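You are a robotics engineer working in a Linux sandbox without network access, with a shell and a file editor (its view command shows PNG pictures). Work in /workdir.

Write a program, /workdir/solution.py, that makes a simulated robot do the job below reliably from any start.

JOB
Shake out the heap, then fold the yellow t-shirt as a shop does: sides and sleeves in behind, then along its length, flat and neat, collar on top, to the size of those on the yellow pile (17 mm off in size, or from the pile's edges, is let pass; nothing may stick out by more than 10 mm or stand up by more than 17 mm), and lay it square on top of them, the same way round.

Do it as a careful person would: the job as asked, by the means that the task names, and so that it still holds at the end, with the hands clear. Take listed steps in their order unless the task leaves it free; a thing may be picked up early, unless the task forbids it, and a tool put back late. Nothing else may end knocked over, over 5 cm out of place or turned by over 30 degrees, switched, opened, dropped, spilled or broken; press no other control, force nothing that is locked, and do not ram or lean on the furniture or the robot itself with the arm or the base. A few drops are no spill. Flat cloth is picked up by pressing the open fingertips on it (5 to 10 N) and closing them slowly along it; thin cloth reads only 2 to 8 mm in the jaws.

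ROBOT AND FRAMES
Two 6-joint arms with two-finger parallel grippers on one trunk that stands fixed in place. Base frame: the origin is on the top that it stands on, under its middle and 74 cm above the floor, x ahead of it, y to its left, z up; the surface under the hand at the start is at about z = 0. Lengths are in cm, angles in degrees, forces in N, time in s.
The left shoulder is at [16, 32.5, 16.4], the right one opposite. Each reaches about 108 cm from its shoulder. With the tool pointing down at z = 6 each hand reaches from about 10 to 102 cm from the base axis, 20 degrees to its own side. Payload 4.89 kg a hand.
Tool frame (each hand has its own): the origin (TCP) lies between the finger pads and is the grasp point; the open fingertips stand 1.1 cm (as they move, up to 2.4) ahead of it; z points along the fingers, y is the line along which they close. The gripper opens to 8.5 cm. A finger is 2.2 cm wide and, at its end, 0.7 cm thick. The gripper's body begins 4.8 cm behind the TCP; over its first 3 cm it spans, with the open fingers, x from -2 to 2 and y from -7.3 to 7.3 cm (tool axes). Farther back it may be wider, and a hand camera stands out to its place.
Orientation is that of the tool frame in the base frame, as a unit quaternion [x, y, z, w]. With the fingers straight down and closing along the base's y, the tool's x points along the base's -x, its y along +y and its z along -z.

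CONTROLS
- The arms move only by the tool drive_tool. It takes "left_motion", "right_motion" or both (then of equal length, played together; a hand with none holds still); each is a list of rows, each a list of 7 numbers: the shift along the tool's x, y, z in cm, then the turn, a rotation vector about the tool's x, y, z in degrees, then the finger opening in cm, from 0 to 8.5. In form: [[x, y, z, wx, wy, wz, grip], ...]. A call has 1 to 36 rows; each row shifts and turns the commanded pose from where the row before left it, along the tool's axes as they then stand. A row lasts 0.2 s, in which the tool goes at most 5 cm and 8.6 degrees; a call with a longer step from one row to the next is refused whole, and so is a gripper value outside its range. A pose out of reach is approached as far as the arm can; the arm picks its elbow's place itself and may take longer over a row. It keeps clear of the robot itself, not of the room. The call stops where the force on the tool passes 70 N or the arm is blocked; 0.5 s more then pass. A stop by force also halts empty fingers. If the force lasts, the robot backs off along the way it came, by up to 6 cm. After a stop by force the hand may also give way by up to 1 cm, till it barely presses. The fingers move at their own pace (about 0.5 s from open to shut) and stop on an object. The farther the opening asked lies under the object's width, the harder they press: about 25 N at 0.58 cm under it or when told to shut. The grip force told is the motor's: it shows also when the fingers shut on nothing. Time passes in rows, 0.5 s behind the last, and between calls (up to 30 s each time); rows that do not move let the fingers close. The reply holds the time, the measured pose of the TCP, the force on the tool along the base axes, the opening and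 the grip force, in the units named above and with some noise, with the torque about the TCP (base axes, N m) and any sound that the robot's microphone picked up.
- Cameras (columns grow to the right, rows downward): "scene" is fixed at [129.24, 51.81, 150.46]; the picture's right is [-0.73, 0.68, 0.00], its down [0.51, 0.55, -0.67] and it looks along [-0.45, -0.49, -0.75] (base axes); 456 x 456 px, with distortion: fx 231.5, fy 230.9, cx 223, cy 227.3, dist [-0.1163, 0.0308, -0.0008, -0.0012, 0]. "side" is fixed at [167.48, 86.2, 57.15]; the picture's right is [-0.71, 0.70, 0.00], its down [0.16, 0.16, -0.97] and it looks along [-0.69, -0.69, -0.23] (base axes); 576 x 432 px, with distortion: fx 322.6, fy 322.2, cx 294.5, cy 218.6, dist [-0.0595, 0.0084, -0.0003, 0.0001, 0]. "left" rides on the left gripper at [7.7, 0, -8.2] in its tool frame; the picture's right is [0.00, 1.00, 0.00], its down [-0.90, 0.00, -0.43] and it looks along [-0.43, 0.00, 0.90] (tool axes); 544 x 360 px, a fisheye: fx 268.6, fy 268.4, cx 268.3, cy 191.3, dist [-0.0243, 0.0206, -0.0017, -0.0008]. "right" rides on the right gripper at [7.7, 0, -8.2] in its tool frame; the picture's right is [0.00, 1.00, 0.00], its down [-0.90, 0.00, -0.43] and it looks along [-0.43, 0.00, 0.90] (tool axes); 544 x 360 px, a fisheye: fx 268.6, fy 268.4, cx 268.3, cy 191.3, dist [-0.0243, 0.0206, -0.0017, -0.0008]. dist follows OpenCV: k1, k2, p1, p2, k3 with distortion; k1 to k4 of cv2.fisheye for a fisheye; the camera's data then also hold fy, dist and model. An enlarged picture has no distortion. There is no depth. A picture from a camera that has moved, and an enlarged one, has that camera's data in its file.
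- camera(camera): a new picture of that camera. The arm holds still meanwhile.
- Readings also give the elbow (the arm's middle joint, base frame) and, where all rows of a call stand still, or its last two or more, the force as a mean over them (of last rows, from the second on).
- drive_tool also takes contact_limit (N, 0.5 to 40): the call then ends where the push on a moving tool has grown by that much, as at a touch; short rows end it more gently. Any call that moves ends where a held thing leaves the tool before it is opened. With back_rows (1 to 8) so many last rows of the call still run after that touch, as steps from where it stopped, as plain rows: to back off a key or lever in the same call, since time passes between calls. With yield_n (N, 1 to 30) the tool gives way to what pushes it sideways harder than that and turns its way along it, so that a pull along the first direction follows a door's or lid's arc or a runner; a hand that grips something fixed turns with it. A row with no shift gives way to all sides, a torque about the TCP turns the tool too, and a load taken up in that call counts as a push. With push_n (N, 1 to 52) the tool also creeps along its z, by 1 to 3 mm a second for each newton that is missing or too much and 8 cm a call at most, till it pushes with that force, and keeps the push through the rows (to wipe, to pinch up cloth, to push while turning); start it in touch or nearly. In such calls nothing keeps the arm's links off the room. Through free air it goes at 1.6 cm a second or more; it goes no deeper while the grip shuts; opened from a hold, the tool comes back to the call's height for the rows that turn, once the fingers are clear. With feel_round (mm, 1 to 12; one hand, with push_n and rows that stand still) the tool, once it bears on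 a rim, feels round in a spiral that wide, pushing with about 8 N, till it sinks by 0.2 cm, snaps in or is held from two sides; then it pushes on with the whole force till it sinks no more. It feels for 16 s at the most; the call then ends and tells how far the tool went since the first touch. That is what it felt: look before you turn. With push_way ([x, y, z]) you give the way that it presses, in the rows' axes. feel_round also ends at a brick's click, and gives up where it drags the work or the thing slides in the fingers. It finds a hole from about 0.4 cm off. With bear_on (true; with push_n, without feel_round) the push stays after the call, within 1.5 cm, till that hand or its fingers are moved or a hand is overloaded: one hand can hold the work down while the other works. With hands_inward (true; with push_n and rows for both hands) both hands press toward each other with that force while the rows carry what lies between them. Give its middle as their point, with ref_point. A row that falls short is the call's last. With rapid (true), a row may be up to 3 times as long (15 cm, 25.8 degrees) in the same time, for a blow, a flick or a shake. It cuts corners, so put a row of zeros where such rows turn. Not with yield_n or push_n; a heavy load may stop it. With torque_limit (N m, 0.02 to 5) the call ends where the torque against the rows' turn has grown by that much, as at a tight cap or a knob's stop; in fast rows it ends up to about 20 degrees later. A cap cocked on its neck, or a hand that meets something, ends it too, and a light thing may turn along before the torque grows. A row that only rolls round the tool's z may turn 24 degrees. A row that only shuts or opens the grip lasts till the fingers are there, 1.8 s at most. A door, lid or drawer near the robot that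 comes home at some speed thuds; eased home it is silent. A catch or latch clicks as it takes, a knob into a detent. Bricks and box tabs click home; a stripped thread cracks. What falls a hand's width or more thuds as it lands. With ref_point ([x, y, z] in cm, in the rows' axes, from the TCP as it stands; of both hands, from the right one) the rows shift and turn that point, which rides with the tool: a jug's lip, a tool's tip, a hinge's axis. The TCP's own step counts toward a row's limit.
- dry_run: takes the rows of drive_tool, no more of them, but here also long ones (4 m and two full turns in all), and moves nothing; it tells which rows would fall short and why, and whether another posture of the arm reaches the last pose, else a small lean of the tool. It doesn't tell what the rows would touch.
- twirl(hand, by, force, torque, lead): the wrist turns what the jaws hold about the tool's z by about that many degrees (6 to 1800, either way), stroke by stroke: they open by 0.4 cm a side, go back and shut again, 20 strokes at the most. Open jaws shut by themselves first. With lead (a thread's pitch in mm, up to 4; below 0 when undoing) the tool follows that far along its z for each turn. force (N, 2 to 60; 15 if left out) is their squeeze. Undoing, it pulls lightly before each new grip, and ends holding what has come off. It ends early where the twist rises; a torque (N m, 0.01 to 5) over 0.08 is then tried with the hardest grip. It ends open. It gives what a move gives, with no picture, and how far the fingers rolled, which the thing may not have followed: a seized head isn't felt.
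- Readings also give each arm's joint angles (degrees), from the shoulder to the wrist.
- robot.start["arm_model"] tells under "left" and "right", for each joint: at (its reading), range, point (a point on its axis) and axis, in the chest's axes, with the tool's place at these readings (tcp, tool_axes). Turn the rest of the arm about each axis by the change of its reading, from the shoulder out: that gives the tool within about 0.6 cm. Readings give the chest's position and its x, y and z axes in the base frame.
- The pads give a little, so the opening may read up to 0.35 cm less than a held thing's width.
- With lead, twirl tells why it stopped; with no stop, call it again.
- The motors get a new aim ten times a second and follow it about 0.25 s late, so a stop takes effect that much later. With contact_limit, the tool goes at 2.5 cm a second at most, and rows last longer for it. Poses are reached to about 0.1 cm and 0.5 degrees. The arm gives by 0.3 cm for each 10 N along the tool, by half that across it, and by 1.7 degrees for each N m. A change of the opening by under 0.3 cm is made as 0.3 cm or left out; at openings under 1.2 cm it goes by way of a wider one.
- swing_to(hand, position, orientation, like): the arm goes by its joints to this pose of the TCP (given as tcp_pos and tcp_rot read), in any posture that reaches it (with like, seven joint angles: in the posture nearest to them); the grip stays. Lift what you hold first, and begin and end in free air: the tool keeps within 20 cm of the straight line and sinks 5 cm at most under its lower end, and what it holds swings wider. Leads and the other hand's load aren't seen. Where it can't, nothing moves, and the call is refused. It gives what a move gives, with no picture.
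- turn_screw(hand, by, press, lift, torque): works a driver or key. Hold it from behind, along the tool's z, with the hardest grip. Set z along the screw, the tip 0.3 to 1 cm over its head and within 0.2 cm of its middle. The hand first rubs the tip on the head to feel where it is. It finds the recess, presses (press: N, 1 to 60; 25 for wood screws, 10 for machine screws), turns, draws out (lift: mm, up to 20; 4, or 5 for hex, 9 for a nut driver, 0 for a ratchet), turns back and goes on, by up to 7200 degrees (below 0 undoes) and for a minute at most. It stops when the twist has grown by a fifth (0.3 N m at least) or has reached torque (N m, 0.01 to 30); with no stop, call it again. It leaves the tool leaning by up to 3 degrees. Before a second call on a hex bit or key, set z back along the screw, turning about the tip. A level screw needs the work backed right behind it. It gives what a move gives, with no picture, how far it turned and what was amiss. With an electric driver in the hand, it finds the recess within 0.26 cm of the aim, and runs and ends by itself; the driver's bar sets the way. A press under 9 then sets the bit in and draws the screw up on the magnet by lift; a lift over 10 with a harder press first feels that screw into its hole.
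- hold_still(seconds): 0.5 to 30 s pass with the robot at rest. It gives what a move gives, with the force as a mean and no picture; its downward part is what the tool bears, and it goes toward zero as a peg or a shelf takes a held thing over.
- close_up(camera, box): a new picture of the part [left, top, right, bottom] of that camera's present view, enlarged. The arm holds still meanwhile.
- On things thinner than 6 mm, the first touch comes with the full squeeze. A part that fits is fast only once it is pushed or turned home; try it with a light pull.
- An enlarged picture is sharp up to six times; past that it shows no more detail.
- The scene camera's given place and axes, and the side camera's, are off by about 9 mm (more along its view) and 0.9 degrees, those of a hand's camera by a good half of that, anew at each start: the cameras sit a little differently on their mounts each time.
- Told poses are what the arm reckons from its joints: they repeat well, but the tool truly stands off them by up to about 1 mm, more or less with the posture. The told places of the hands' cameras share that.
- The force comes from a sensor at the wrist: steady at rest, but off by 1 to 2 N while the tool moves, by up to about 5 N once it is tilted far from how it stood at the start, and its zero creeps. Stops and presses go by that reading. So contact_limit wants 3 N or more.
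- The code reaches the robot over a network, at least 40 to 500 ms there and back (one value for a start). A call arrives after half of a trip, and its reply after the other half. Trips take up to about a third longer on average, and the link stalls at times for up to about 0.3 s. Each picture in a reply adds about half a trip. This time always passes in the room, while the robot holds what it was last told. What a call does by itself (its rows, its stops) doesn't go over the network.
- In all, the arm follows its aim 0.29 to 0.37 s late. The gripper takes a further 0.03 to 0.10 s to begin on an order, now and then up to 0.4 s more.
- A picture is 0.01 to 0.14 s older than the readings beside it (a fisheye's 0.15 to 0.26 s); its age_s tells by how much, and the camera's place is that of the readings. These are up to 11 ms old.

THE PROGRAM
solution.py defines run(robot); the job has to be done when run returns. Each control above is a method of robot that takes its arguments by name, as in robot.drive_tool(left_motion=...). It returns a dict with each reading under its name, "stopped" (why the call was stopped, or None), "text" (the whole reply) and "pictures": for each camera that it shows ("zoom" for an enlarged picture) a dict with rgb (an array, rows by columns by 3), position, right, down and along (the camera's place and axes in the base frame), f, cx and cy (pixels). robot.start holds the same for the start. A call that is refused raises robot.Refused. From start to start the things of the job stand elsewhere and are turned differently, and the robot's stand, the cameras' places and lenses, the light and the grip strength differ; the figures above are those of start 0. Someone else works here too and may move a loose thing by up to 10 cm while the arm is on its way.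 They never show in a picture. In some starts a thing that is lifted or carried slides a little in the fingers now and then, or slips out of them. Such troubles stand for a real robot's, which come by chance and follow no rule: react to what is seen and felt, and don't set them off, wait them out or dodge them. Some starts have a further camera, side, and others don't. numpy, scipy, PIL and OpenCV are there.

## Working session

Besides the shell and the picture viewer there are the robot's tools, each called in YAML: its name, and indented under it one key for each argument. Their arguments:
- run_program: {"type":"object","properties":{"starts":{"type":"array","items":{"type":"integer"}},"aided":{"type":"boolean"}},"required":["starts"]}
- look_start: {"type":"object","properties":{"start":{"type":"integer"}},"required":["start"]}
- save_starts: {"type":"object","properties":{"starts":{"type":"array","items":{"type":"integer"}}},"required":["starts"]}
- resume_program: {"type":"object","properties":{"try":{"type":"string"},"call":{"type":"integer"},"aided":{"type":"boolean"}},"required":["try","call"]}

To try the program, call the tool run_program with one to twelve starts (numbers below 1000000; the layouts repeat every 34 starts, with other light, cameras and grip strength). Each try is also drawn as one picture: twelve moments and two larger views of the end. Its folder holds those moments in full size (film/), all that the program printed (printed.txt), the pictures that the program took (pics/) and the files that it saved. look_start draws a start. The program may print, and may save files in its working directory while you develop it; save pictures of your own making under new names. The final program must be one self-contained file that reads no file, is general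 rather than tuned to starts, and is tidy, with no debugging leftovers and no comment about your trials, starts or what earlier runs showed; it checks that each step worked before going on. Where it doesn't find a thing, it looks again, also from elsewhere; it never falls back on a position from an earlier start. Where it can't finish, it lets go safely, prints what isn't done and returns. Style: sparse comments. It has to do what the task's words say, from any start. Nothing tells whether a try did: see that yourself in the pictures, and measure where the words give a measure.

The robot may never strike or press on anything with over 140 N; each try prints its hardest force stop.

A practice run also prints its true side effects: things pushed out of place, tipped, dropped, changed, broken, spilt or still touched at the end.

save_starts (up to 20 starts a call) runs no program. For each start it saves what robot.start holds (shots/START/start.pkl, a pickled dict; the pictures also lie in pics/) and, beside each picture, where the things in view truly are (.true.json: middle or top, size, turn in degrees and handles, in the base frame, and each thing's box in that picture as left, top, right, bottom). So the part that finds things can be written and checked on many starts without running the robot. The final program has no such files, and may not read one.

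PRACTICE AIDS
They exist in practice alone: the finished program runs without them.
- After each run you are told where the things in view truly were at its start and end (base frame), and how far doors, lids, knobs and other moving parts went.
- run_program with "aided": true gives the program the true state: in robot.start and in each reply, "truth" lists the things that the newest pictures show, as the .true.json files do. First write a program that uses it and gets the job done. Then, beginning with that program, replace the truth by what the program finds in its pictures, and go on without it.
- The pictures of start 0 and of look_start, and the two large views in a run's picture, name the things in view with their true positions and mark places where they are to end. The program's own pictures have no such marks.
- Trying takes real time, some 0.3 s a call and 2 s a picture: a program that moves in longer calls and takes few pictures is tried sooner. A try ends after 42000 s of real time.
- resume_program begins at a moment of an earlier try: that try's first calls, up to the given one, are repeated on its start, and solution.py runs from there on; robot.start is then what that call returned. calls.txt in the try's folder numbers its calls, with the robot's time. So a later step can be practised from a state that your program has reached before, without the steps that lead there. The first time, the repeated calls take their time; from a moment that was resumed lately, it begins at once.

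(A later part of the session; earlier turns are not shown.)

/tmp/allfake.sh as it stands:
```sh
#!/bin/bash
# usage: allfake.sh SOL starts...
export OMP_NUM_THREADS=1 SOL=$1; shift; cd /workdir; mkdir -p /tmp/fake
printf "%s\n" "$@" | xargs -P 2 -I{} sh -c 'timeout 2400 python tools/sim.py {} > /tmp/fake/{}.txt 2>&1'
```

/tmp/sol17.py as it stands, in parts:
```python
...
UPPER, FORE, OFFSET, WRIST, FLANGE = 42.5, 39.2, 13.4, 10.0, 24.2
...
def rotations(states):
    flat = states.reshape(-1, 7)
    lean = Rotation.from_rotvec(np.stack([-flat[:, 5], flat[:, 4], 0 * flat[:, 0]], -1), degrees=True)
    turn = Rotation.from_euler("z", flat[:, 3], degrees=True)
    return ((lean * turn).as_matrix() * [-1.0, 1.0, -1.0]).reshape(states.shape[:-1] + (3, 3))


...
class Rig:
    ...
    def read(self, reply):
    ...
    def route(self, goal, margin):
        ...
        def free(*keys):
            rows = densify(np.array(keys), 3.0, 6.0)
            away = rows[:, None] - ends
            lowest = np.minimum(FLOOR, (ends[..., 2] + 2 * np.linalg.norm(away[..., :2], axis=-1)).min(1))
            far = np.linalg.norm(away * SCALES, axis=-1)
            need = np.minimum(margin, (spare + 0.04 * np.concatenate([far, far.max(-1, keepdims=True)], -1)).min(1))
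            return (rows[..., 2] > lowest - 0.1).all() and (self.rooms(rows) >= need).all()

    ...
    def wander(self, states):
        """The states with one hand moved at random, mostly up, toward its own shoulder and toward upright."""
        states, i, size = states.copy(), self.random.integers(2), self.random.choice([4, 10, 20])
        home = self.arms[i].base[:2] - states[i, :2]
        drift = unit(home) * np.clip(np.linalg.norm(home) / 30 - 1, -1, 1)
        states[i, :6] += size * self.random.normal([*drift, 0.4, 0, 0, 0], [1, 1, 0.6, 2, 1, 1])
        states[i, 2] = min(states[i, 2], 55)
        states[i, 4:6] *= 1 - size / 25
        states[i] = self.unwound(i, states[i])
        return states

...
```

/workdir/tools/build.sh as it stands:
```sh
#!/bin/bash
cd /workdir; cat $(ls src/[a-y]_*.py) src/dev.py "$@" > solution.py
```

```bash
cd /workdir; python - <<'E'
def sub(f,a,b,n=1):
    s=open(f).read(); assert s.count(a)==1,(f,a,s.count(a)); open(f,'w').write(s.replace(a,b))
C='src/c_rig.py'
sub(C,'''        states[i, 4:6] *= 1 - size / 25
''','''        pointing = rotations(states[i])[:2, 2]
        states[i, 4:6] *= 1 - size / 25
        states[i, :2] += self.random.choice([0, FLANGE]) * (rotations(states[i])[:2, 2] - pointing)
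''')
sub(C,"ends[..., 2] + 2 * np.linalg.norm(away[..., :2], axis=-1)","ends[..., 2] + np.linalg.norm(away[..., :2], axis=-1)")
E
cat exp/v16.py; tools/build.sh; cp solution.py /tmp/sol17.py; echo "LIMIT[0]=1e9" >> /tmp/sol17.py; export OMP_NUM_THREADS=1; (timeout 575 /tmp/allfake.sh /tmp/sol17.py 15 7 &) ; sleep 570; cut -c1-220 /tmp/fake/15.txt | tail -n +12 | head -60;  cut -c1-220 /tmp/fake/7.txt | tail -3
```

```text
def squaring_path(pile, side, along):
    path, line, centre = Path(), hand_line(pile.angle - 90 * side), pile.xy((along, 0))
    path.hold("above", centre, pile.top + 6, line, pile.width + 9, grip=6)
    for z, wider, weight in ((-1, 9, 0.25), (-1, 1.6, 1.5), (-1, 6, 0.25), (7, 7, 0.25)):
        path.hold("push", centre, pile.top + z, line, pile.width + wider, grip=6, weight=weight)
    return path


def attempt(self):
    self.done = 1
    shape, frame = self.draw_sleeves_out(*self.spread())
    self.done = 2
    box = self.fold_hem(self.fold_sides(shape, frame))
    self.done = 3
    self.stack(box)
    pile = self.scene.pile
    keep("pilebox", vars(pile))
    top = self.see_top(); top.neat()
    snap(self.rig, at(pile.centre, 7), 17, "end")
    try:
        extras(self, pile, top)
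    except Trouble as e:
        log("EXTRAS", e)


def extras(self, pile, top):
    plan = self.layout._cheapest([squaring_path(pile, s, 7.0) for s in (1, -1)], 150)
    log("squaring", plan.cost)
    if plan is not NO_PLAN:
        log(plan["push"].round(1).tolist())
        self.hands.approach(plan)
        self.rig.follow(plan["push"][:2], step=[3, 1], contact_limit=6); say(self.rig, "squared")
        self.rig.follow(plan["push"][2:], step=[1.5, 4])
        top = self.see_top(); top.neat()
    paths = []
    for s in (1, -1):
        line = hand_line(pile.angle - 90 * s)
        paths += [(pinch_path([top.summit, top.summit - 17 * heading(line)], 6.2, line, 3.0), [True, False]), (pinch_path([top.summit + 17 * heading(line), top.summit], 6.2, line, 3.0), [False, True])]
    plan, used = min(((self.layout.planner.fit(p), u) for p, u in paths), key=lambda e: e[0].cost)
    log("pat", plan.cost, pile.uv(top.summit).round(1))
    if plan is not NO_PLAN:
        used = np.array(used); plan.states[:, ~used, 2] += 6
        self.hands.approach(plan); goal = plan["pinch"][0]; goal[:, 6] = 3.0
        self.hands.press(goal, used)
        self.rig.follow([plan["above"][0]], step=2)
        self.see_top().neat()


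Job.attempt = attempt
LIMIT[0] = 4000


def setup(robot):
    VARIANTS["shake"] = which(robot) in (1, 2, 5, 9, 22)
    log("start", which(robot), VARIANTS)
shape [ 3.7 16.7] area 212 cut 0.0 red []
hem [28.8 45.5] 239.1 miss 1.59 red side 0.0
plan line 0.3 (0, 0) lay [-53.   9.] -135 1 pinch [[[-5.0, 18.9, 2.5, -225.0, 10.6, -10.6, 0.0], [42.0, -42.0, 30.4, 0.0, 0.0, 0.0, 8.5]]]
   FAKE line [-25.2  38.1] -135.0
shape [-37.1  26. ] area 391 cut 0.0 red []
hem [-60.5  56.6] 309.0 miss 0.82 red side 0.0
   armpits [np.float64(38.5), np.float64(43.3)]
plan tips 40.5 (0, 0) lay [-48.  39.] 120 -1 pinch [[[-23.9, 39.2, 2.4, -135.2, 0.0, 0.0, 0.0], [-51.9, 11.4, 2.4, 44.8, -7.1, -7.0, 0.0]]]
gap 42.1
   FAKE -> rect [-53.3  47.8] -60.0 face -1
shape [-40.   24.7] area 1111 cut 0.0 red [([-44.0, 34.8], np.float64(15.8))]
hem [-53.3  47.9] 299.9 miss 0.15 red side 3.144164765139883
   tucked 5.9 top 11.0 reach 22.1 -22.2
   armpits [np.float64(17.6), np.float64(17.5)]
plan hem 82.1 (0, 0) lay [-16.   8.] -30 1 pinch [[[-44.7, 3.3, 2.4, 30.0, -26.0, -15.0, 0.0], [-20.6, 17.2, 2.2, 210.0, -39.0, -22.5, 0.0]]]
gap 28.6
   FAKE -> flat [-52.3  28.2] -30.0 face 1.0
shape [-33.3  17.2] area 1451 cut 0.0 red []
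hem [-52.4  28.1] 330.1 miss 0.04 red side 0.0
   tucked 0.1 top 0.0 reach 23.6 -23.4
   armpits [np.float64(18.3), np.float64(18.3)]
plan hem 60.2 (0, 0) lay [-13.  10.] -30 1 pinch [[[-8.2, 19.1, 2.4, -120.0, -2.5, -4.3, 0.0], [-22.4, -5.6, 2.5, 60.0, -7.5, -13.0, 0.0]]]
gap 28.6
   FAKE -> flat [-49.3  31.6] -30.0 face 1.0
shape [-30.3  20.6] area 1452 cut 0.0 red []
hem [-49.3  31.6] 330.0 miss 0.04 red side 0.0
   tucked 0.1 top 0.1 reach 23.7 -23.8
sleeves [57, 59]
tugs {(): 200.0, (7, -7): np.float64(inf), (-7, 7): np.float64(inf), (4.5, -4.5): np.float64(-11.24756672470464), (-4.5, 4.5): np.float64(-39.135904168921215)}
   FAKE tugged -4.5
shape [-33.2  15.7] area 1450 cut 0.0 red []
sleeves [59, 56] [-52.2  26.6] 330.1 0.04 expected [-52.2  26.7]
   FAKE tugged 4.5
shape [-30.3  20.6] area 1453 cut 0.0 red []
sleeves [59, 58] [-49.4  31.5] 330.2 0.04 expected [-49.4  31.6]
side 1 frame [-49.4  31.5] 330.2 edge [ 9.3 12.8 16.5 20.4 23.7 23.2 22.2 21.3 20.1 15.7 15.7 15.7 15.7 15.7
 15.6 15.7 15.7 15.6 15.6 15.7] [np.True_, np.True_]
fold [[10.8, 22.2], [42.4, 14.6]] 10.0 [[[-28.9, 45.4, 2.4, -29.8, 4.3, -2.5, 0.0], [-5.3, 23.0, 2.4, 150.2, 4.3, -2.5, 0.0]]] [[-42.4, 23.2, 3.5, -29.8, -23.6, -21.0, 0.0], [-9.9, 15.5, 3.8, 150.2, 7.5, 13.0, 0.0]]
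   FAKE -> fold1 [-49.3  31.6] -30.0 face 1.0
shape [-32.3  17.1] area 1121 cut 0.0 red []
refit [np.float32(0.09), np.float32(0.94)]
side 1 frame [-49.4  31.5] 330.0 edge [9.1 9.2 9.2 9.3 9.2 9.2 9.2 9.2 9.2 9.2 9.2 9.2 9.2 9.2 9.2 9.2 9.2 9.2
 9.2 9.1] [np.False_, np.False_]
side -1 frame [-49.5  31.3] 330.0 edge [ 9.  12.4 16.4 20.3 23.4 22.9 21.8 20.8 19.9 15.4 15.3 15.3 15.4 15.3
 15.4 15.4 15.3 15.3 15.4 15.3] [np.True_, np.True_]
fold [[10.7, -22.0], [42.5, -14.3]] 15.4 [[[-51.3, 6.9, 2.4, -30.0, -8.7, 5.0, 0.0], [-19.9, -2.3, 2.4, 330.0, 8.7, -5.0, 0.0]]] [[-38.4, 28.8, 4.3, -30.0, 8.2, 24.2, 0.0], [-16.1, 4.7, 3.7, 330.0, -8.2, -24.2, 0.0]]
   FAKE -> fold2 [-49.3  31.6] -30.0 face 1.0
shape [-30.1  20.3] area 803 cut 0.0 red []
refit [np.float32(0.07), np.float32(1.59)]
side -1 frame [-49.5  31.4] 330.1 edge [9.  9.1 9.2 9.1 9.1 9.2 9.1 9.1 9.2 9.2 9.2 9.1 9.2 9.1 9.2 9.2 9.2 9.2
 9.2 9.2] [np.False_, np.False_]
strip [-49.3  31.4] [3.30e+02 4.39e+01 1.84e+01 1.00e-01] [18.4 18.5 18.4 18.5 18.5 18.4 18.4 18.5 18.4 18.4 18.4 18.4 18.4 18.5
 18.4 18.5 18.5 18.5 18.4 18.5]
hem fold 8.7 [[[-8.5, 16.5, 2.4, -120.0, 0.0, 0.0, 0.0], [-16.4, 2.8, 2.4, 60.0, -17.5, -30.3, 0.0]]] [[-41.2, 35.4, 4.6, -120.0, -4.3, 2.5, 0.0], [-49.0, 22.3, 4.7, 60.0, -18.7, -12.3, 0.0]]
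   FAKE -> fold3 [-49.3  31.6] -30.0 face 1.0
shape [-39.4  25.7] area 404 cut 0.0 red []
box [-49.4  31.4] [330.   22.4  18.5   0.  330. ]
as_pile 4.402192790061235 0.008202683180570602 0.9950914757208684 (22.340492248535156, 18.16396141052246) [([25.5, -17.5], np.float64(20.2))] 0.0
pile [ 28.21 -13.28] [217.98  22.98  18.79   5.     3.31]
tow 9.8 [13.6 18.2] 356.4 [[[-31.4, 21.1, 2.8, 240.0, 11.9, 4.7, 0.0], [42.0, -42.2, 30.4, 0.0, 1.9, -4.0, 8.5]]] [[33.3, 17.0, 4.1, 266.4, 20.6, 8.7, 0.0], [41.9, -42.0, 30.4, 0.0, 0.0, 0.0, 8.5]]
   FAKE -> done [ 36.2 -14.5] 120.0 face 1.0
top covered 1.00 peak 2.42 jut 0.59 print [-1.44 -0.05] [([44.6, 35.0], np.float64(25.6))]
== end 7 done clock 221 awake 48 minroom 2.8 cpu 91
```

```bash
cd /workdir; pkill -f sim.py; echo "LIMIT[0] = 5500" > exp/v17.py; tools/build.sh exp/v17.py; cp -r src old/src017; python -c "import ast;ast.parse(open('solution.py').read())"
```

```text
(no output)
```

run_program:
  starts: [12,15,20,28,32,4,7,8,11,19,25,14]
  aided: true

```text
start 12: the program ran to its end; ended at 276 s after 87 calls; force stops 0; side effects: none; picture: runs/017_start12/film.png
truly, at the start (base frame, cm): yellow t-shirt middle [4.3, 15.7, 3.2], its own corners (two of the hem, then the upper outer ends) [[9.6, 21.7, 0.1], [5.1, 15.9, 0.1], [-6.1, 19.2, 0.1], [13.6, 14.2, 0.1]], the middle of its top edge [-3.2, 11.4, 0.5], 21% lying open; folded yellow t-shirt middle [22.3, -8.0, 3.9], turned -49.0 degrees; folded yellow t-shirt middle [23.0, -8.6, 1.8], turned -50.0 degrees; stock board middle [22.5, -8.3, 0.4], turned -49.0 degrees
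truly, at the end (base frame, cm): yellow t-shirt middle [-43.1, 34.0, 0.5], its own corners (two of the hem, then the upper outer ends) [[-71.2, 30.4, -1.9], [-41.4, 24.0, 1.7], [-24.8, 54.2, 0.9], [-44.8, 11.2, 0.3]], the middle of its top edge [-26.7, 29.3, 0.2], 67% lying open; fern print tea towel middle [-14.7, 59.2, 2.8], its own corners [[-24.9, 54.6, 0.1], [-12.5, 52.3, 0.1], [-8.0, 57.3, 0.1], [-22.1, 64.4, 0.1]], 22% lying open; red tape gun middle [-15.3, 57.1, -16.6], turned -45.0 degrees; fern stamp box middle [-36.8, 46.0, -17.3], turned -42.0 degrees; pastel box middle [-30.1, 39.2, -18.0], turned -42.0 degrees; order tray middle [-36.4, 39.2, -18.9], turned -45.0 degrees; gift tag box middle [-38.5, 34.3, -17.7], turned -42.0 degrees; brown carton left top flap middle [-17.2, 31.6, -18.7], turned to 0.0 degrees (shut 90.0, open 0.0); brown carton left wall middle [-23.0, 25.8, -18.7], turned to 2.0 degrees (shut 90.0, open 0.0); letter i block middle [-24.9, 54.6, -33.8], turned -50.0 degrees; letter t block middle [-19.3, 60.3, -33.8], turned -49.0 degrees; letter tray middle [-14.0, 55.0, -34.9], turned -45.0 degrees; bed plate middle [-27.4, 41.5, -33.9], turned -45.0 degrees
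truly, parts that move: brown carton left top flap turns from 90 (shut) to 0 (open) degrees: 0 at the start, 0 to 0 on the way, 0 at the end; brown carton left wall turns from 90 (shut) to 0 (open) degrees: 2 at the start, 2 to 2 on the way, 2 at the end

start 15: the program ran to its end; ended at 745 s after 245 calls; force stops 0; side effects: none; picture: runs/017_start15/film.png
truly, at the start (base frame, cm): yellow t-shirt middle [4.3, 15.8, 3.2], its own corners (two of the hem, then the upper outer ends) [[9.6, 21.7, 0.1], [5.1, 15.9, 0.1], [-6.1, 19.2, 0.1], [13.6, 14.2, 0.1]], the middle of its top edge [-3.2, 11.4, 0.5], 21% lying open; folded yellow t-shirt middle [28.2, -13.3, 3.9], turned -52.0 degrees; folded yellow t-shirt middle [29.0, -14.2, 1.8], turned -54.0 degrees
truly, at the end (base frame, cm): yellow t-shirt middle [26.3, -14.3, 6.3], its own corners (two of the hem, then the upper outer ends) [[29.3, -4.3, 5.5], [34.1, -13.4, 5.7], [27.9, -11.6, 5.7], [31.6, -15.7, 7.3]], the middle of its top edge [35.6, -5.8, 5.1], 29% lying open; folded yellow t-shirt middle [28.2, -13.3, 3.9], turned -52.0 degrees; folded yellow t-shirt middle [29.0, -14.2, 1.8], turned -54.0 degrees; stock board middle [28.3, -13.6, 0.4], turned -53.0 degrees
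truly, parts that move: brown carton back top flap turns from 90 (shut) to 0 (open) degrees: 0 at the start, 0 to 0 on the way, 0 at the end; brown carton back wall turns from 90 (shut) to 0 (open) degrees: 178 at the start, 178 to 178 on the way, 178 at the end; brown carton back bottom flap turns from 90 (shut) to 0 (open) degrees: 0 at the start, 0 to 0 on the way, 0 at the end; brown carton left top flap turns from 90 (shut) to 0 (open) degrees: 0 at the start, 0 to 0 on the way, 0 at the end; brown carton left wall turns from 90 (shut) to 0 (open) degrees: 2 at the start, 2 to 2 on the way, 2 at the end; brown carton front bottom flap turns from 90 (shut) to 0 (open) degrees: 0 at the start, 0 to 0 on the way, 0 at the end; brown carton left bottom flap turns from 90 (shut) to 0 (open) degrees: 0 at the start, 0 to 0 on the way, 0 at the end; brown carton front top flap turns from 90 (shut) to 0 (open) degrees: 0 at the start, 0 to 0 on the way, 0 at the end

start 20: the program ran to its end; ended at 547 s after 186 calls; force stops 0; side effects: none; picture: runs/017_start20/film.png
truly, at the start (base frame, cm): yellow t-shirt middle [-3.6, 24.6, 3.2], its own corners (two of the hem, then the upper outer ends) [[-8.9, 18.6, 0.1], [-4.4, 24.4, 0.1], [6.8, 21.1, 0.1], [-12.9, 26.1, 0.1]], the middle of its top edge [3.9, 28.9, 0.5], 20% lying open; folded yellow t-shirt middle [17.5, -7.4, 3.9], turned -45.0 degrees; folded yellow t-shirt middle [18.0, -7.7, 1.8], turned -46.0 degrees; stock board middle [17.7, -7.6, 0.4], turned -45.0 degrees
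truly, at the end (base frame, cm): yellow t-shirt middle [15.6, -8.2, 6.3], its own corners (two of the hem, then the upper outer ends) [[17.2, 0.8, 5.6], [24.4, -4.8, 5.4], [14.1, -3.2, 6.7], [23.0, -8.5, 7.4]], the middle of its top edge [24.5, 0.4, 5.1], 27% lying open; fern print tea towel middle [-21.8, 66.2, 2.9], its own corners [[-31.7, 60.8, 0.1], [-19.6, 59.4, 0.1], [-15.1, 64.3, 0.1], [-29.2, 71.5, 0.1]], 22% lying open; folded yellow t-shirt middle [17.5, -7.4, 3.9], turned -45.0 degrees; folded yellow t-shirt middle [18.0, -7.7, 1.8], turned -46.0 degrees; stock board middle [17.7, -7.6, 0.4], turned -45.0 degrees
truly, parts that move: brown carton left wall turns from 90 (shut) to 0 (open) degrees: 2 at the start, 2 to 2 on the way, 2 at the end

start 28: the program ran to its end; ended at 373 s after 144 calls; force stops 0; side effects: none; picture: runs/017_start28/film.png
truly, at the start (base frame, cm): yellow t-shirt middle [14.8, 9.9, 3.2], its own corners (two of the hem, then the upper outer ends) [[6.9, 9.5, 0.1], [14.1, 10.4, 0.1], [19.7, 0.1, 0.1], [9.3, 17.6, 0.1]], the middle of its top edge [23.2, 7.7, 0.5], 20% lying open; fern print tea towel middle [31.4, 52.2, 2.9], its own corners [[20.6, 55.4, 0.1], [28.2, 45.8, 0.1], [34.9, 46.1, 0.1], [29.9, 61.2, 0.1]], 22% lying open
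truly, at the end (base frame, cm): yellow t-shirt middle [3.1, -19.7, 6.4], its own corners (two of the hem, then the upper outer ends) [[9.4, -9.5, 4.1], [12.4, -28.1, 5.7], [6.2, -26.4, 6.7], [3.4, -14.7, 6.7]], the middle of its top edge [14.8, -18.1, 5.1], 30% lying open; folded yellow t-shirt middle [4.8, -20.0, 3.9], turned -89.0 degrees; folded yellow t-shirt middle [4.9, -20.6, 1.8], turned -91.0 degrees; stock board middle [4.8, -20.4, 0.4], turned -90.0 degrees
Beginning again: the shirt does not lie neatly on the pile

start 32: the program ran to its end; ended at 350 s after 119 calls; force stops 0; side effects: kid tee is still touched; picture: runs/017_start32/film.png
truly, at the start (base frame, cm): yellow t-shirt middle [14.8, 9.9, 3.2], its own corners (two of the hem, then the upper outer ends) [[6.9, 9.5, 0.1], [14.1, 10.4, 0.1], [19.7, 0.1, 0.1], [9.3, 17.6, 0.1]], the middle of its top edge [23.2, 7.7, 0.5], 20% lying open; fern print tea towel middle [31.4, 52.2, 2.9], its own corners [[20.6, 55.4, 0.1], [28.2, 45.8, 0.1], [34.9, 46.1, 0.1], [29.9, 61.2, 0.1]], 22% lying open
truly, at the end (base frame, cm): yellow t-shirt middle [16.0, 7.2, 0.5], its own corners (two of the hem, then the upper outer ends) [[16.2, 32.0, 0.2], [41.5, 14.1, 0.2], [29.9, -11.9, 0.9], [-7.4, 8.9, 0.8]], the middle of its top edge [13.7, 7.1, 0.6], 71% lying open; folded yellow t-shirt middle [10.7, -20.1, 3.9], turned -109.0 degrees; folded yellow t-shirt middle [10.5, -20.5, 1.8], turned -111.0 degrees; stock board middle [10.6, -20.3, 0.4], turned -110.0 degrees; white glazed pot middle [11.0, -34.5, -16.8], turned -90.0 degrees; hand wheel middle [-4.0, 14.3, -33.5], turned -90.0 degrees; gift tray middle [2.5, -32.0, -18.5], turned -90.0 degrees
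Beginning again: the shirt slipped out of a hand

start 4: the program ran to its end; ended at 448 s after 158 calls; force stops 0; side effects: none; picture: runs/017_start4/film.png
truly, at the start (base frame, cm): yellow t-shirt middle [10.8, 17.6, 3.2], its own corners (two of the hem, then the upper outer ends) [[16.7, 12.3, 0.1], [11.0, 16.8, 0.1], [14.3, 28.0, 0.1], [9.2, 8.3, 0.1]], the middle of its top edge [6.5, 25.1, 0.5], 20% lying open; folded yellow t-shirt middle [34.4, 38.4, 3.9], turned 60.0 degrees; folded yellow t-shirt middle [34.2, 38.7, 1.8], turned 59.0 degrees; stock board middle [34.6, 38.7, 0.4], turned 60.0 degrees
truly, at the end (base frame, cm): yellow t-shirt middle [36.1, 38.9, 6.1], its own corners (two of the hem, then the upper outer ends) [[25.8, 37.1, 5.4], [32.9, 50.4, 5.3], [30.1, 43.9, 5.9], [36.1, 44.3, 6.5]], the middle of its top edge [25.0, 43.9, 5.1], 30% lying open; folded yellow t-shirt middle [34.4, 38.4, 3.9], turned 60.0 degrees; folded yellow t-shirt middle [34.2, 38.7, 1.8], turned 59.0 degrees; stock board middle [34.6, 38.7, 0.4], turned 60.0 degrees
Beginning again: the shirt does not lie neatly on the pile

start 7: the program ran to its end; ended at 358 s after 111 calls; force stops 0; side effects: none; picture: runs/017_start7/film.png
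truly, at the start (base frame, cm): yellow t-shirt middle [10.8, 17.6, 3.2], its own corners (two of the hem, then the upper outer ends) [[16.7, 12.3, 0.1], [11.0, 16.8, 0.1], [14.3, 28.0, 0.1], [9.2, 8.3, 0.1]], the middle of its top edge [6.5, 25.1, 0.5], 20% lying open; folded yellow t-shirt middle [41.6, 36.9, 3.9], turned 33.0 degrees; folded yellow t-shirt middle [42.3, 37.5, 1.8], turned 31.0 degrees; stock board middle [41.8, 37.1, 0.4], turned 32.0 degrees
truly, at the end (base frame, cm): yellow t-shirt middle [18.6, 2.8, 0.9], its own corners (two of the hem, then the upper outer ends) [[24.7, -18.8, 0.4], [24.4, -5.6, 0.6], [2.9, 15.6, 0.6], [40.0, 1.6, 1.1]], the middle of its top edge [19.3, 17.5, 0.3], 62% lying open; fern print tea towel middle [-30.9, -0.5, 2.9], its own corners [[-25.5, -10.5, 0.1], [-24.1, 1.7, 0.1], [-29.0, 6.2, 0.1], [-36.1, -8.0, 0.1]], 22% lying open; brown carton back wall middle [14.5, 3.2, -18.4], turned to 178.0 degrees (shut 90.0, open 0.0); brown carton left bottom flap middle [8.3, -14.7, -18.7], turned to 0.0 degrees (shut 90.0, open 0.0); brown carton left wall middle [2.5, -8.8, -18.7], turned to 2.0 degrees (shut 90.0, open 0.0); brown carton back bottom flap middle [20.6, -2.9, -18.4], turned to 0.0 degrees (shut 90.0, open 0.0); gift tag box middle [-6.0, -24.4, -17.7], turned 48.0 degrees; spacer tray middle [-8.0, 18.9, -34.9], turned 45.0 degrees; order tray middle [-11.0, -22.3, -18.9], turned 45.0 degrees
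truly, parts that move: brown carton back wall turns from 90 (shut) to 0 (open) degrees: 178 at the start, 178 to 178 on the way, 178 at the end; brown carton back bottom flap turns from 90 (shut) to 0 (open) degrees: 0 at the start, 0 to 0 on the way, 0 at the end; brown carton left wall turns from 90 (shut) to 0 (open) degrees: 2 at the start, 2 to 2 on the way, 2 at the end; brown carton left bottom flap turns from 90 (shut) to 0 (open) degrees: 0 at the start, 0 to 0 on the way, 0 at the end
Beginning again: the shirt slipped out of a hand

start 8: the program ran to its end; ended at 474 s after 189 calls; force stops 0; side effects: none; picture: runs/017_start8/film.png
truly, at the start (base frame, cm): yellow t-shirt middle [10.8, 17.6, 3.2], its own corners (two of the hem, then the upper outer ends) [[16.7, 12.3, 0.1], [11.0, 16.8, 0.1], [14.3, 28.0, 0.1], [9.2, 8.3, 0.1]], the middle of its top edge [6.5, 25.1, 0.5], 20% lying open; folded yellow t-shirt middle [39.8, 30.9, 3.9], turned 79.0 degrees; folded yellow t-shirt middle [40.2, 31.7, 1.8], turned 78.0 degrees; stock board middle [39.9, 31.2, 0.4], turned 79.0 degrees
truly, at the end (base frame, cm): yellow t-shirt middle [41.6, 30.6, 6.3], its own corners (two of the hem, then the upper outer ends) [[33.3, 25.5, 5.5], [33.1, 38.0, 6.0], [37.1, 26.3, 7.2], [39.4, 32.3, 6.9]], the middle of its top edge [29.6, 31.8, 5.1], 28% lying open; folded yellow t-shirt middle [39.8, 30.9, 3.9], turned 79.0 degrees; folded yellow t-shirt middle [40.2, 31.7, 1.8], turned 78.0 degrees; stock board middle [39.9, 31.2, 0.4], turned 79.0 degrees

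start 11: the program ran to its end; ended at 400 s after 138 calls; force stops 0; side effects: none; picture: runs/017_start11/film.png
truly, at the start (base frame, cm): yellow t-shirt middle [34.8, -10.1, 3.2], its own corners (two of the hem, then the upper outer ends) [[26.9, -10.5, 0.1], [34.1, -9.6, 0.1], [39.7, -19.9, 0.1], [29.3, -2.4, 0.1]], the middle of its top edge [43.2, -12.3, 0.5], 20% lying open; folded yellow t-shirt middle [34.0, -49.7, 3.9], turned -85.0 degrees; folded yellow t-shirt middle [34.4, -49.9, 1.8], turned -87.0 degrees; stock board middle [34.0, -50.0, 0.4], turned -86.0 degrees; fern print tea towel middle [51.4, 32.2, 2.9], its own corners [[40.6, 35.4, 0.1], [48.2, 25.8, 0.1], [54.9, 26.1, 0.1], [49.9, 41.2, 0.1]], 22% lying open
truly, at the end (base frame, cm): yellow t-shirt middle [32.0, -49.3, 6.3], its own corners (two of the hem, then the upper outer ends) [[40.4, -43.6, 5.5], [40.2, -54.4, 6.6], [33.8, -45.9, 6.6], [35.4, -52.0, 6.2]], the middle of its top edge [43.3, -46.3, 5.1], 28% lying open; folded yellow t-shirt middle [34.0, -49.7, 3.9], turned -85.0 degrees; folded yellow t-shirt middle [34.4, -49.9, 1.8], turned -87.0 degrees; stock board middle [34.0, -50.0, 0.4], turned -86.0 degrees; fern print tea towel middle [51.4, 32.2, 2.9], its own corners [[40.6, 35.4, 0.1], [48.2, 25.8, 0.1], [54.9, 26.1, 0.1], [49.9, 41.2, 0.1]], 22% lying open

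start 19: the program ran to its end; ended at 427 s after 166 calls; force stops 0; side effects: none; picture: runs/017_start19/film.png
truly, at the start (base frame, cm): yellow t-shirt middle [44.2, -11.9, 3.2], its own corners (two of the hem, then the upper outer ends) [[52.1, -11.5, 0.1], [44.9, -12.4, 0.1], [39.3, -2.1, 0.1], [49.7, -19.6, 0.1]], the middle of its top edge [35.8, -9.7, 0.5], 21% lying open; folded yellow t-shirt middle [47.6, -46.6, 3.9], turned -117.0 degrees; fern print tea towel middle [61.4, 32.2, 2.9], its own corners [[50.6, 35.4, 0.1], [58.2, 25.8, 0.1], [64.9, 26.1, 0.1], [59.9, 41.2, 0.1]], 22% lying open; folded yellow t-shirt middle [47.3, -46.6, 1.8], turned -119.0 degrees; stock board middle [47.5, -46.8, 0.4], turned -118.0 degrees
truly, at the end (base frame, cm): yellow t-shirt middle [47.2, -45.8, 6.4], its own corners (two of the hem, then the upper outer ends) [[56.9, -46.7, 6.0], [52.7, -55.0, 5.5], [50.7, -41.8, 7.0], [49.2, -50.8, 6.9]], the middle of its top edge [57.5, -51.9, 5.0], 27% lying open; folded yellow t-shirt middle [47.6, -46.6, 3.9], turned -117.0 degrees; folded yellow t-shirt middle [47.3, -46.6, 1.8], turned -119.0 degrees; stock board middle [47.5, -46.8, 0.4], turned -118.0 degrees
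truly, parts that move: brown carton back bottom flap turns from 90 (shut) to 0 (open) degrees: 0 at the start, 0 to 0 on the way, 0 at the end; brown carton left bottom flap turns from 90 (shut) to 0 (open) degrees: 0 at the start, 0 to 0 on the way, 0 at the end
Beginning again: the arms were stopped on their way

start 25: the program ran to its end; ended at 352 s after 139 calls; force stops 0; side effects: none; picture: runs/017_start25/film.png
truly, at the start (base frame, cm): yellow t-shirt middle [34.8, -10.1, 3.2], its own corners (two of the hem, then the upper outer ends) [[26.9, -10.5, 0.1], [34.1, -9.6, 0.1], [39.7, -19.9, 0.1], [29.3, -2.4, 0.1]], the middle of its top edge [43.2, -12.3, 0.5], 20% lying open; fern print tea towel middle [51.4, 32.2, 2.9], its own corners [[40.6, 35.4, 0.1], [48.2, 25.8, 0.1], [54.9, 26.1, 0.1], [49.9, 41.2, 0.1]], 22% lying open; folded yellow t-shirt middle [30.7, -48.8, 3.9], turned -72.0 degrees; folded yellow t-shirt middle [31.0, -49.0, 1.8], turned -74.0 degrees; stock board middle [30.8, -49.1, 0.4], turned -73.0 degrees
truly, at the end (base frame, cm): yellow t-shirt middle [28.7, -49.4, 6.4], its own corners (two of the hem, then the upper outer ends) [[34.4, -41.0, 5.9], [36.3, -50.2, 5.4], [28.6, -45.9, 6.2], [34.3, -51.9, 7.7]], the middle of its top edge [40.3, -45.1, 5.1], 29% lying open; folded yellow t-shirt middle [30.7, -48.8, 3.9], turned -72.0 degrees; folded yellow t-shirt middle [31.0, -49.0, 1.8], turned -74.0 degrees; stock board middle [30.8, -49.1, 0.4], turned -73.0 degrees; fern print tea towel middle [51.4, 32.2, 2.9], its own corners [[40.6, 35.4, 0.1], [48.2, 25.8, 0.1], [54.9, 26.1, 0.1], [49.9, 41.2, 0.1]], 22% lying open

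start 14: the program ran to its end; ended at 395 s after 152 calls; force stops 0; side effects: none; picture: runs/017_start14/film.png
truly, at the start (base frame, cm): yellow t-shirt middle [34.2, -11.9, 3.2], its own corners (two of the hem, then the upper outer ends) [[42.1, -11.5, 0.1], [34.9, -12.4, 0.1], [29.3, -2.1, 0.1], [39.7, -19.6, 0.1]], the middle of its top edge [25.8, -9.7, 0.5], 21% lying open; folded yellow t-shirt middle [35.7, -50.1, 3.9], turned -66.0 degrees; folded yellow t-shirt middle [36.0, -50.7, 1.8], turned -68.0 degrees; stock board middle [35.8, -50.4, 0.4], turned -67.0 degrees; fern print tea towel middle [51.4, 32.2, 2.9], its own corners [[40.6, 35.4, 0.1], [48.2, 25.8, 0.1], [54.9, 26.1, 0.1], [49.9, 41.2, 0.1]], 22% lying open
truly, at the end (base frame, cm): yellow t-shirt middle [33.3, -50.7, 6.4], its own corners (two of the hem, then the upper outer ends) [[38.7, -42.0, 5.5], [42.0, -50.9, 5.8], [35.0, -51.4, 6.8], [38.8, -53.2, 7.3]], the middle of its top edge [43.3, -44.1, 5.1], 27% lying open; folded yellow t-shirt middle [35.7, -50.1, 3.9], turned -66.0 degrees; folded yellow t-shirt middle [36.0, -50.8, 1.8], turned -68.0 degrees; stock board middle [35.8, -50.4, 0.4], turned -67.0 degrees; fern print tea towel middle [51.4, 32.2, 2.9], its own corners [[40.6, 35.4, 0.1], [48.2, 25.8, 0.1], [54.9, 26.1, 0.1], [49.9, 41.2, 0.1]], 22% lying open
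```

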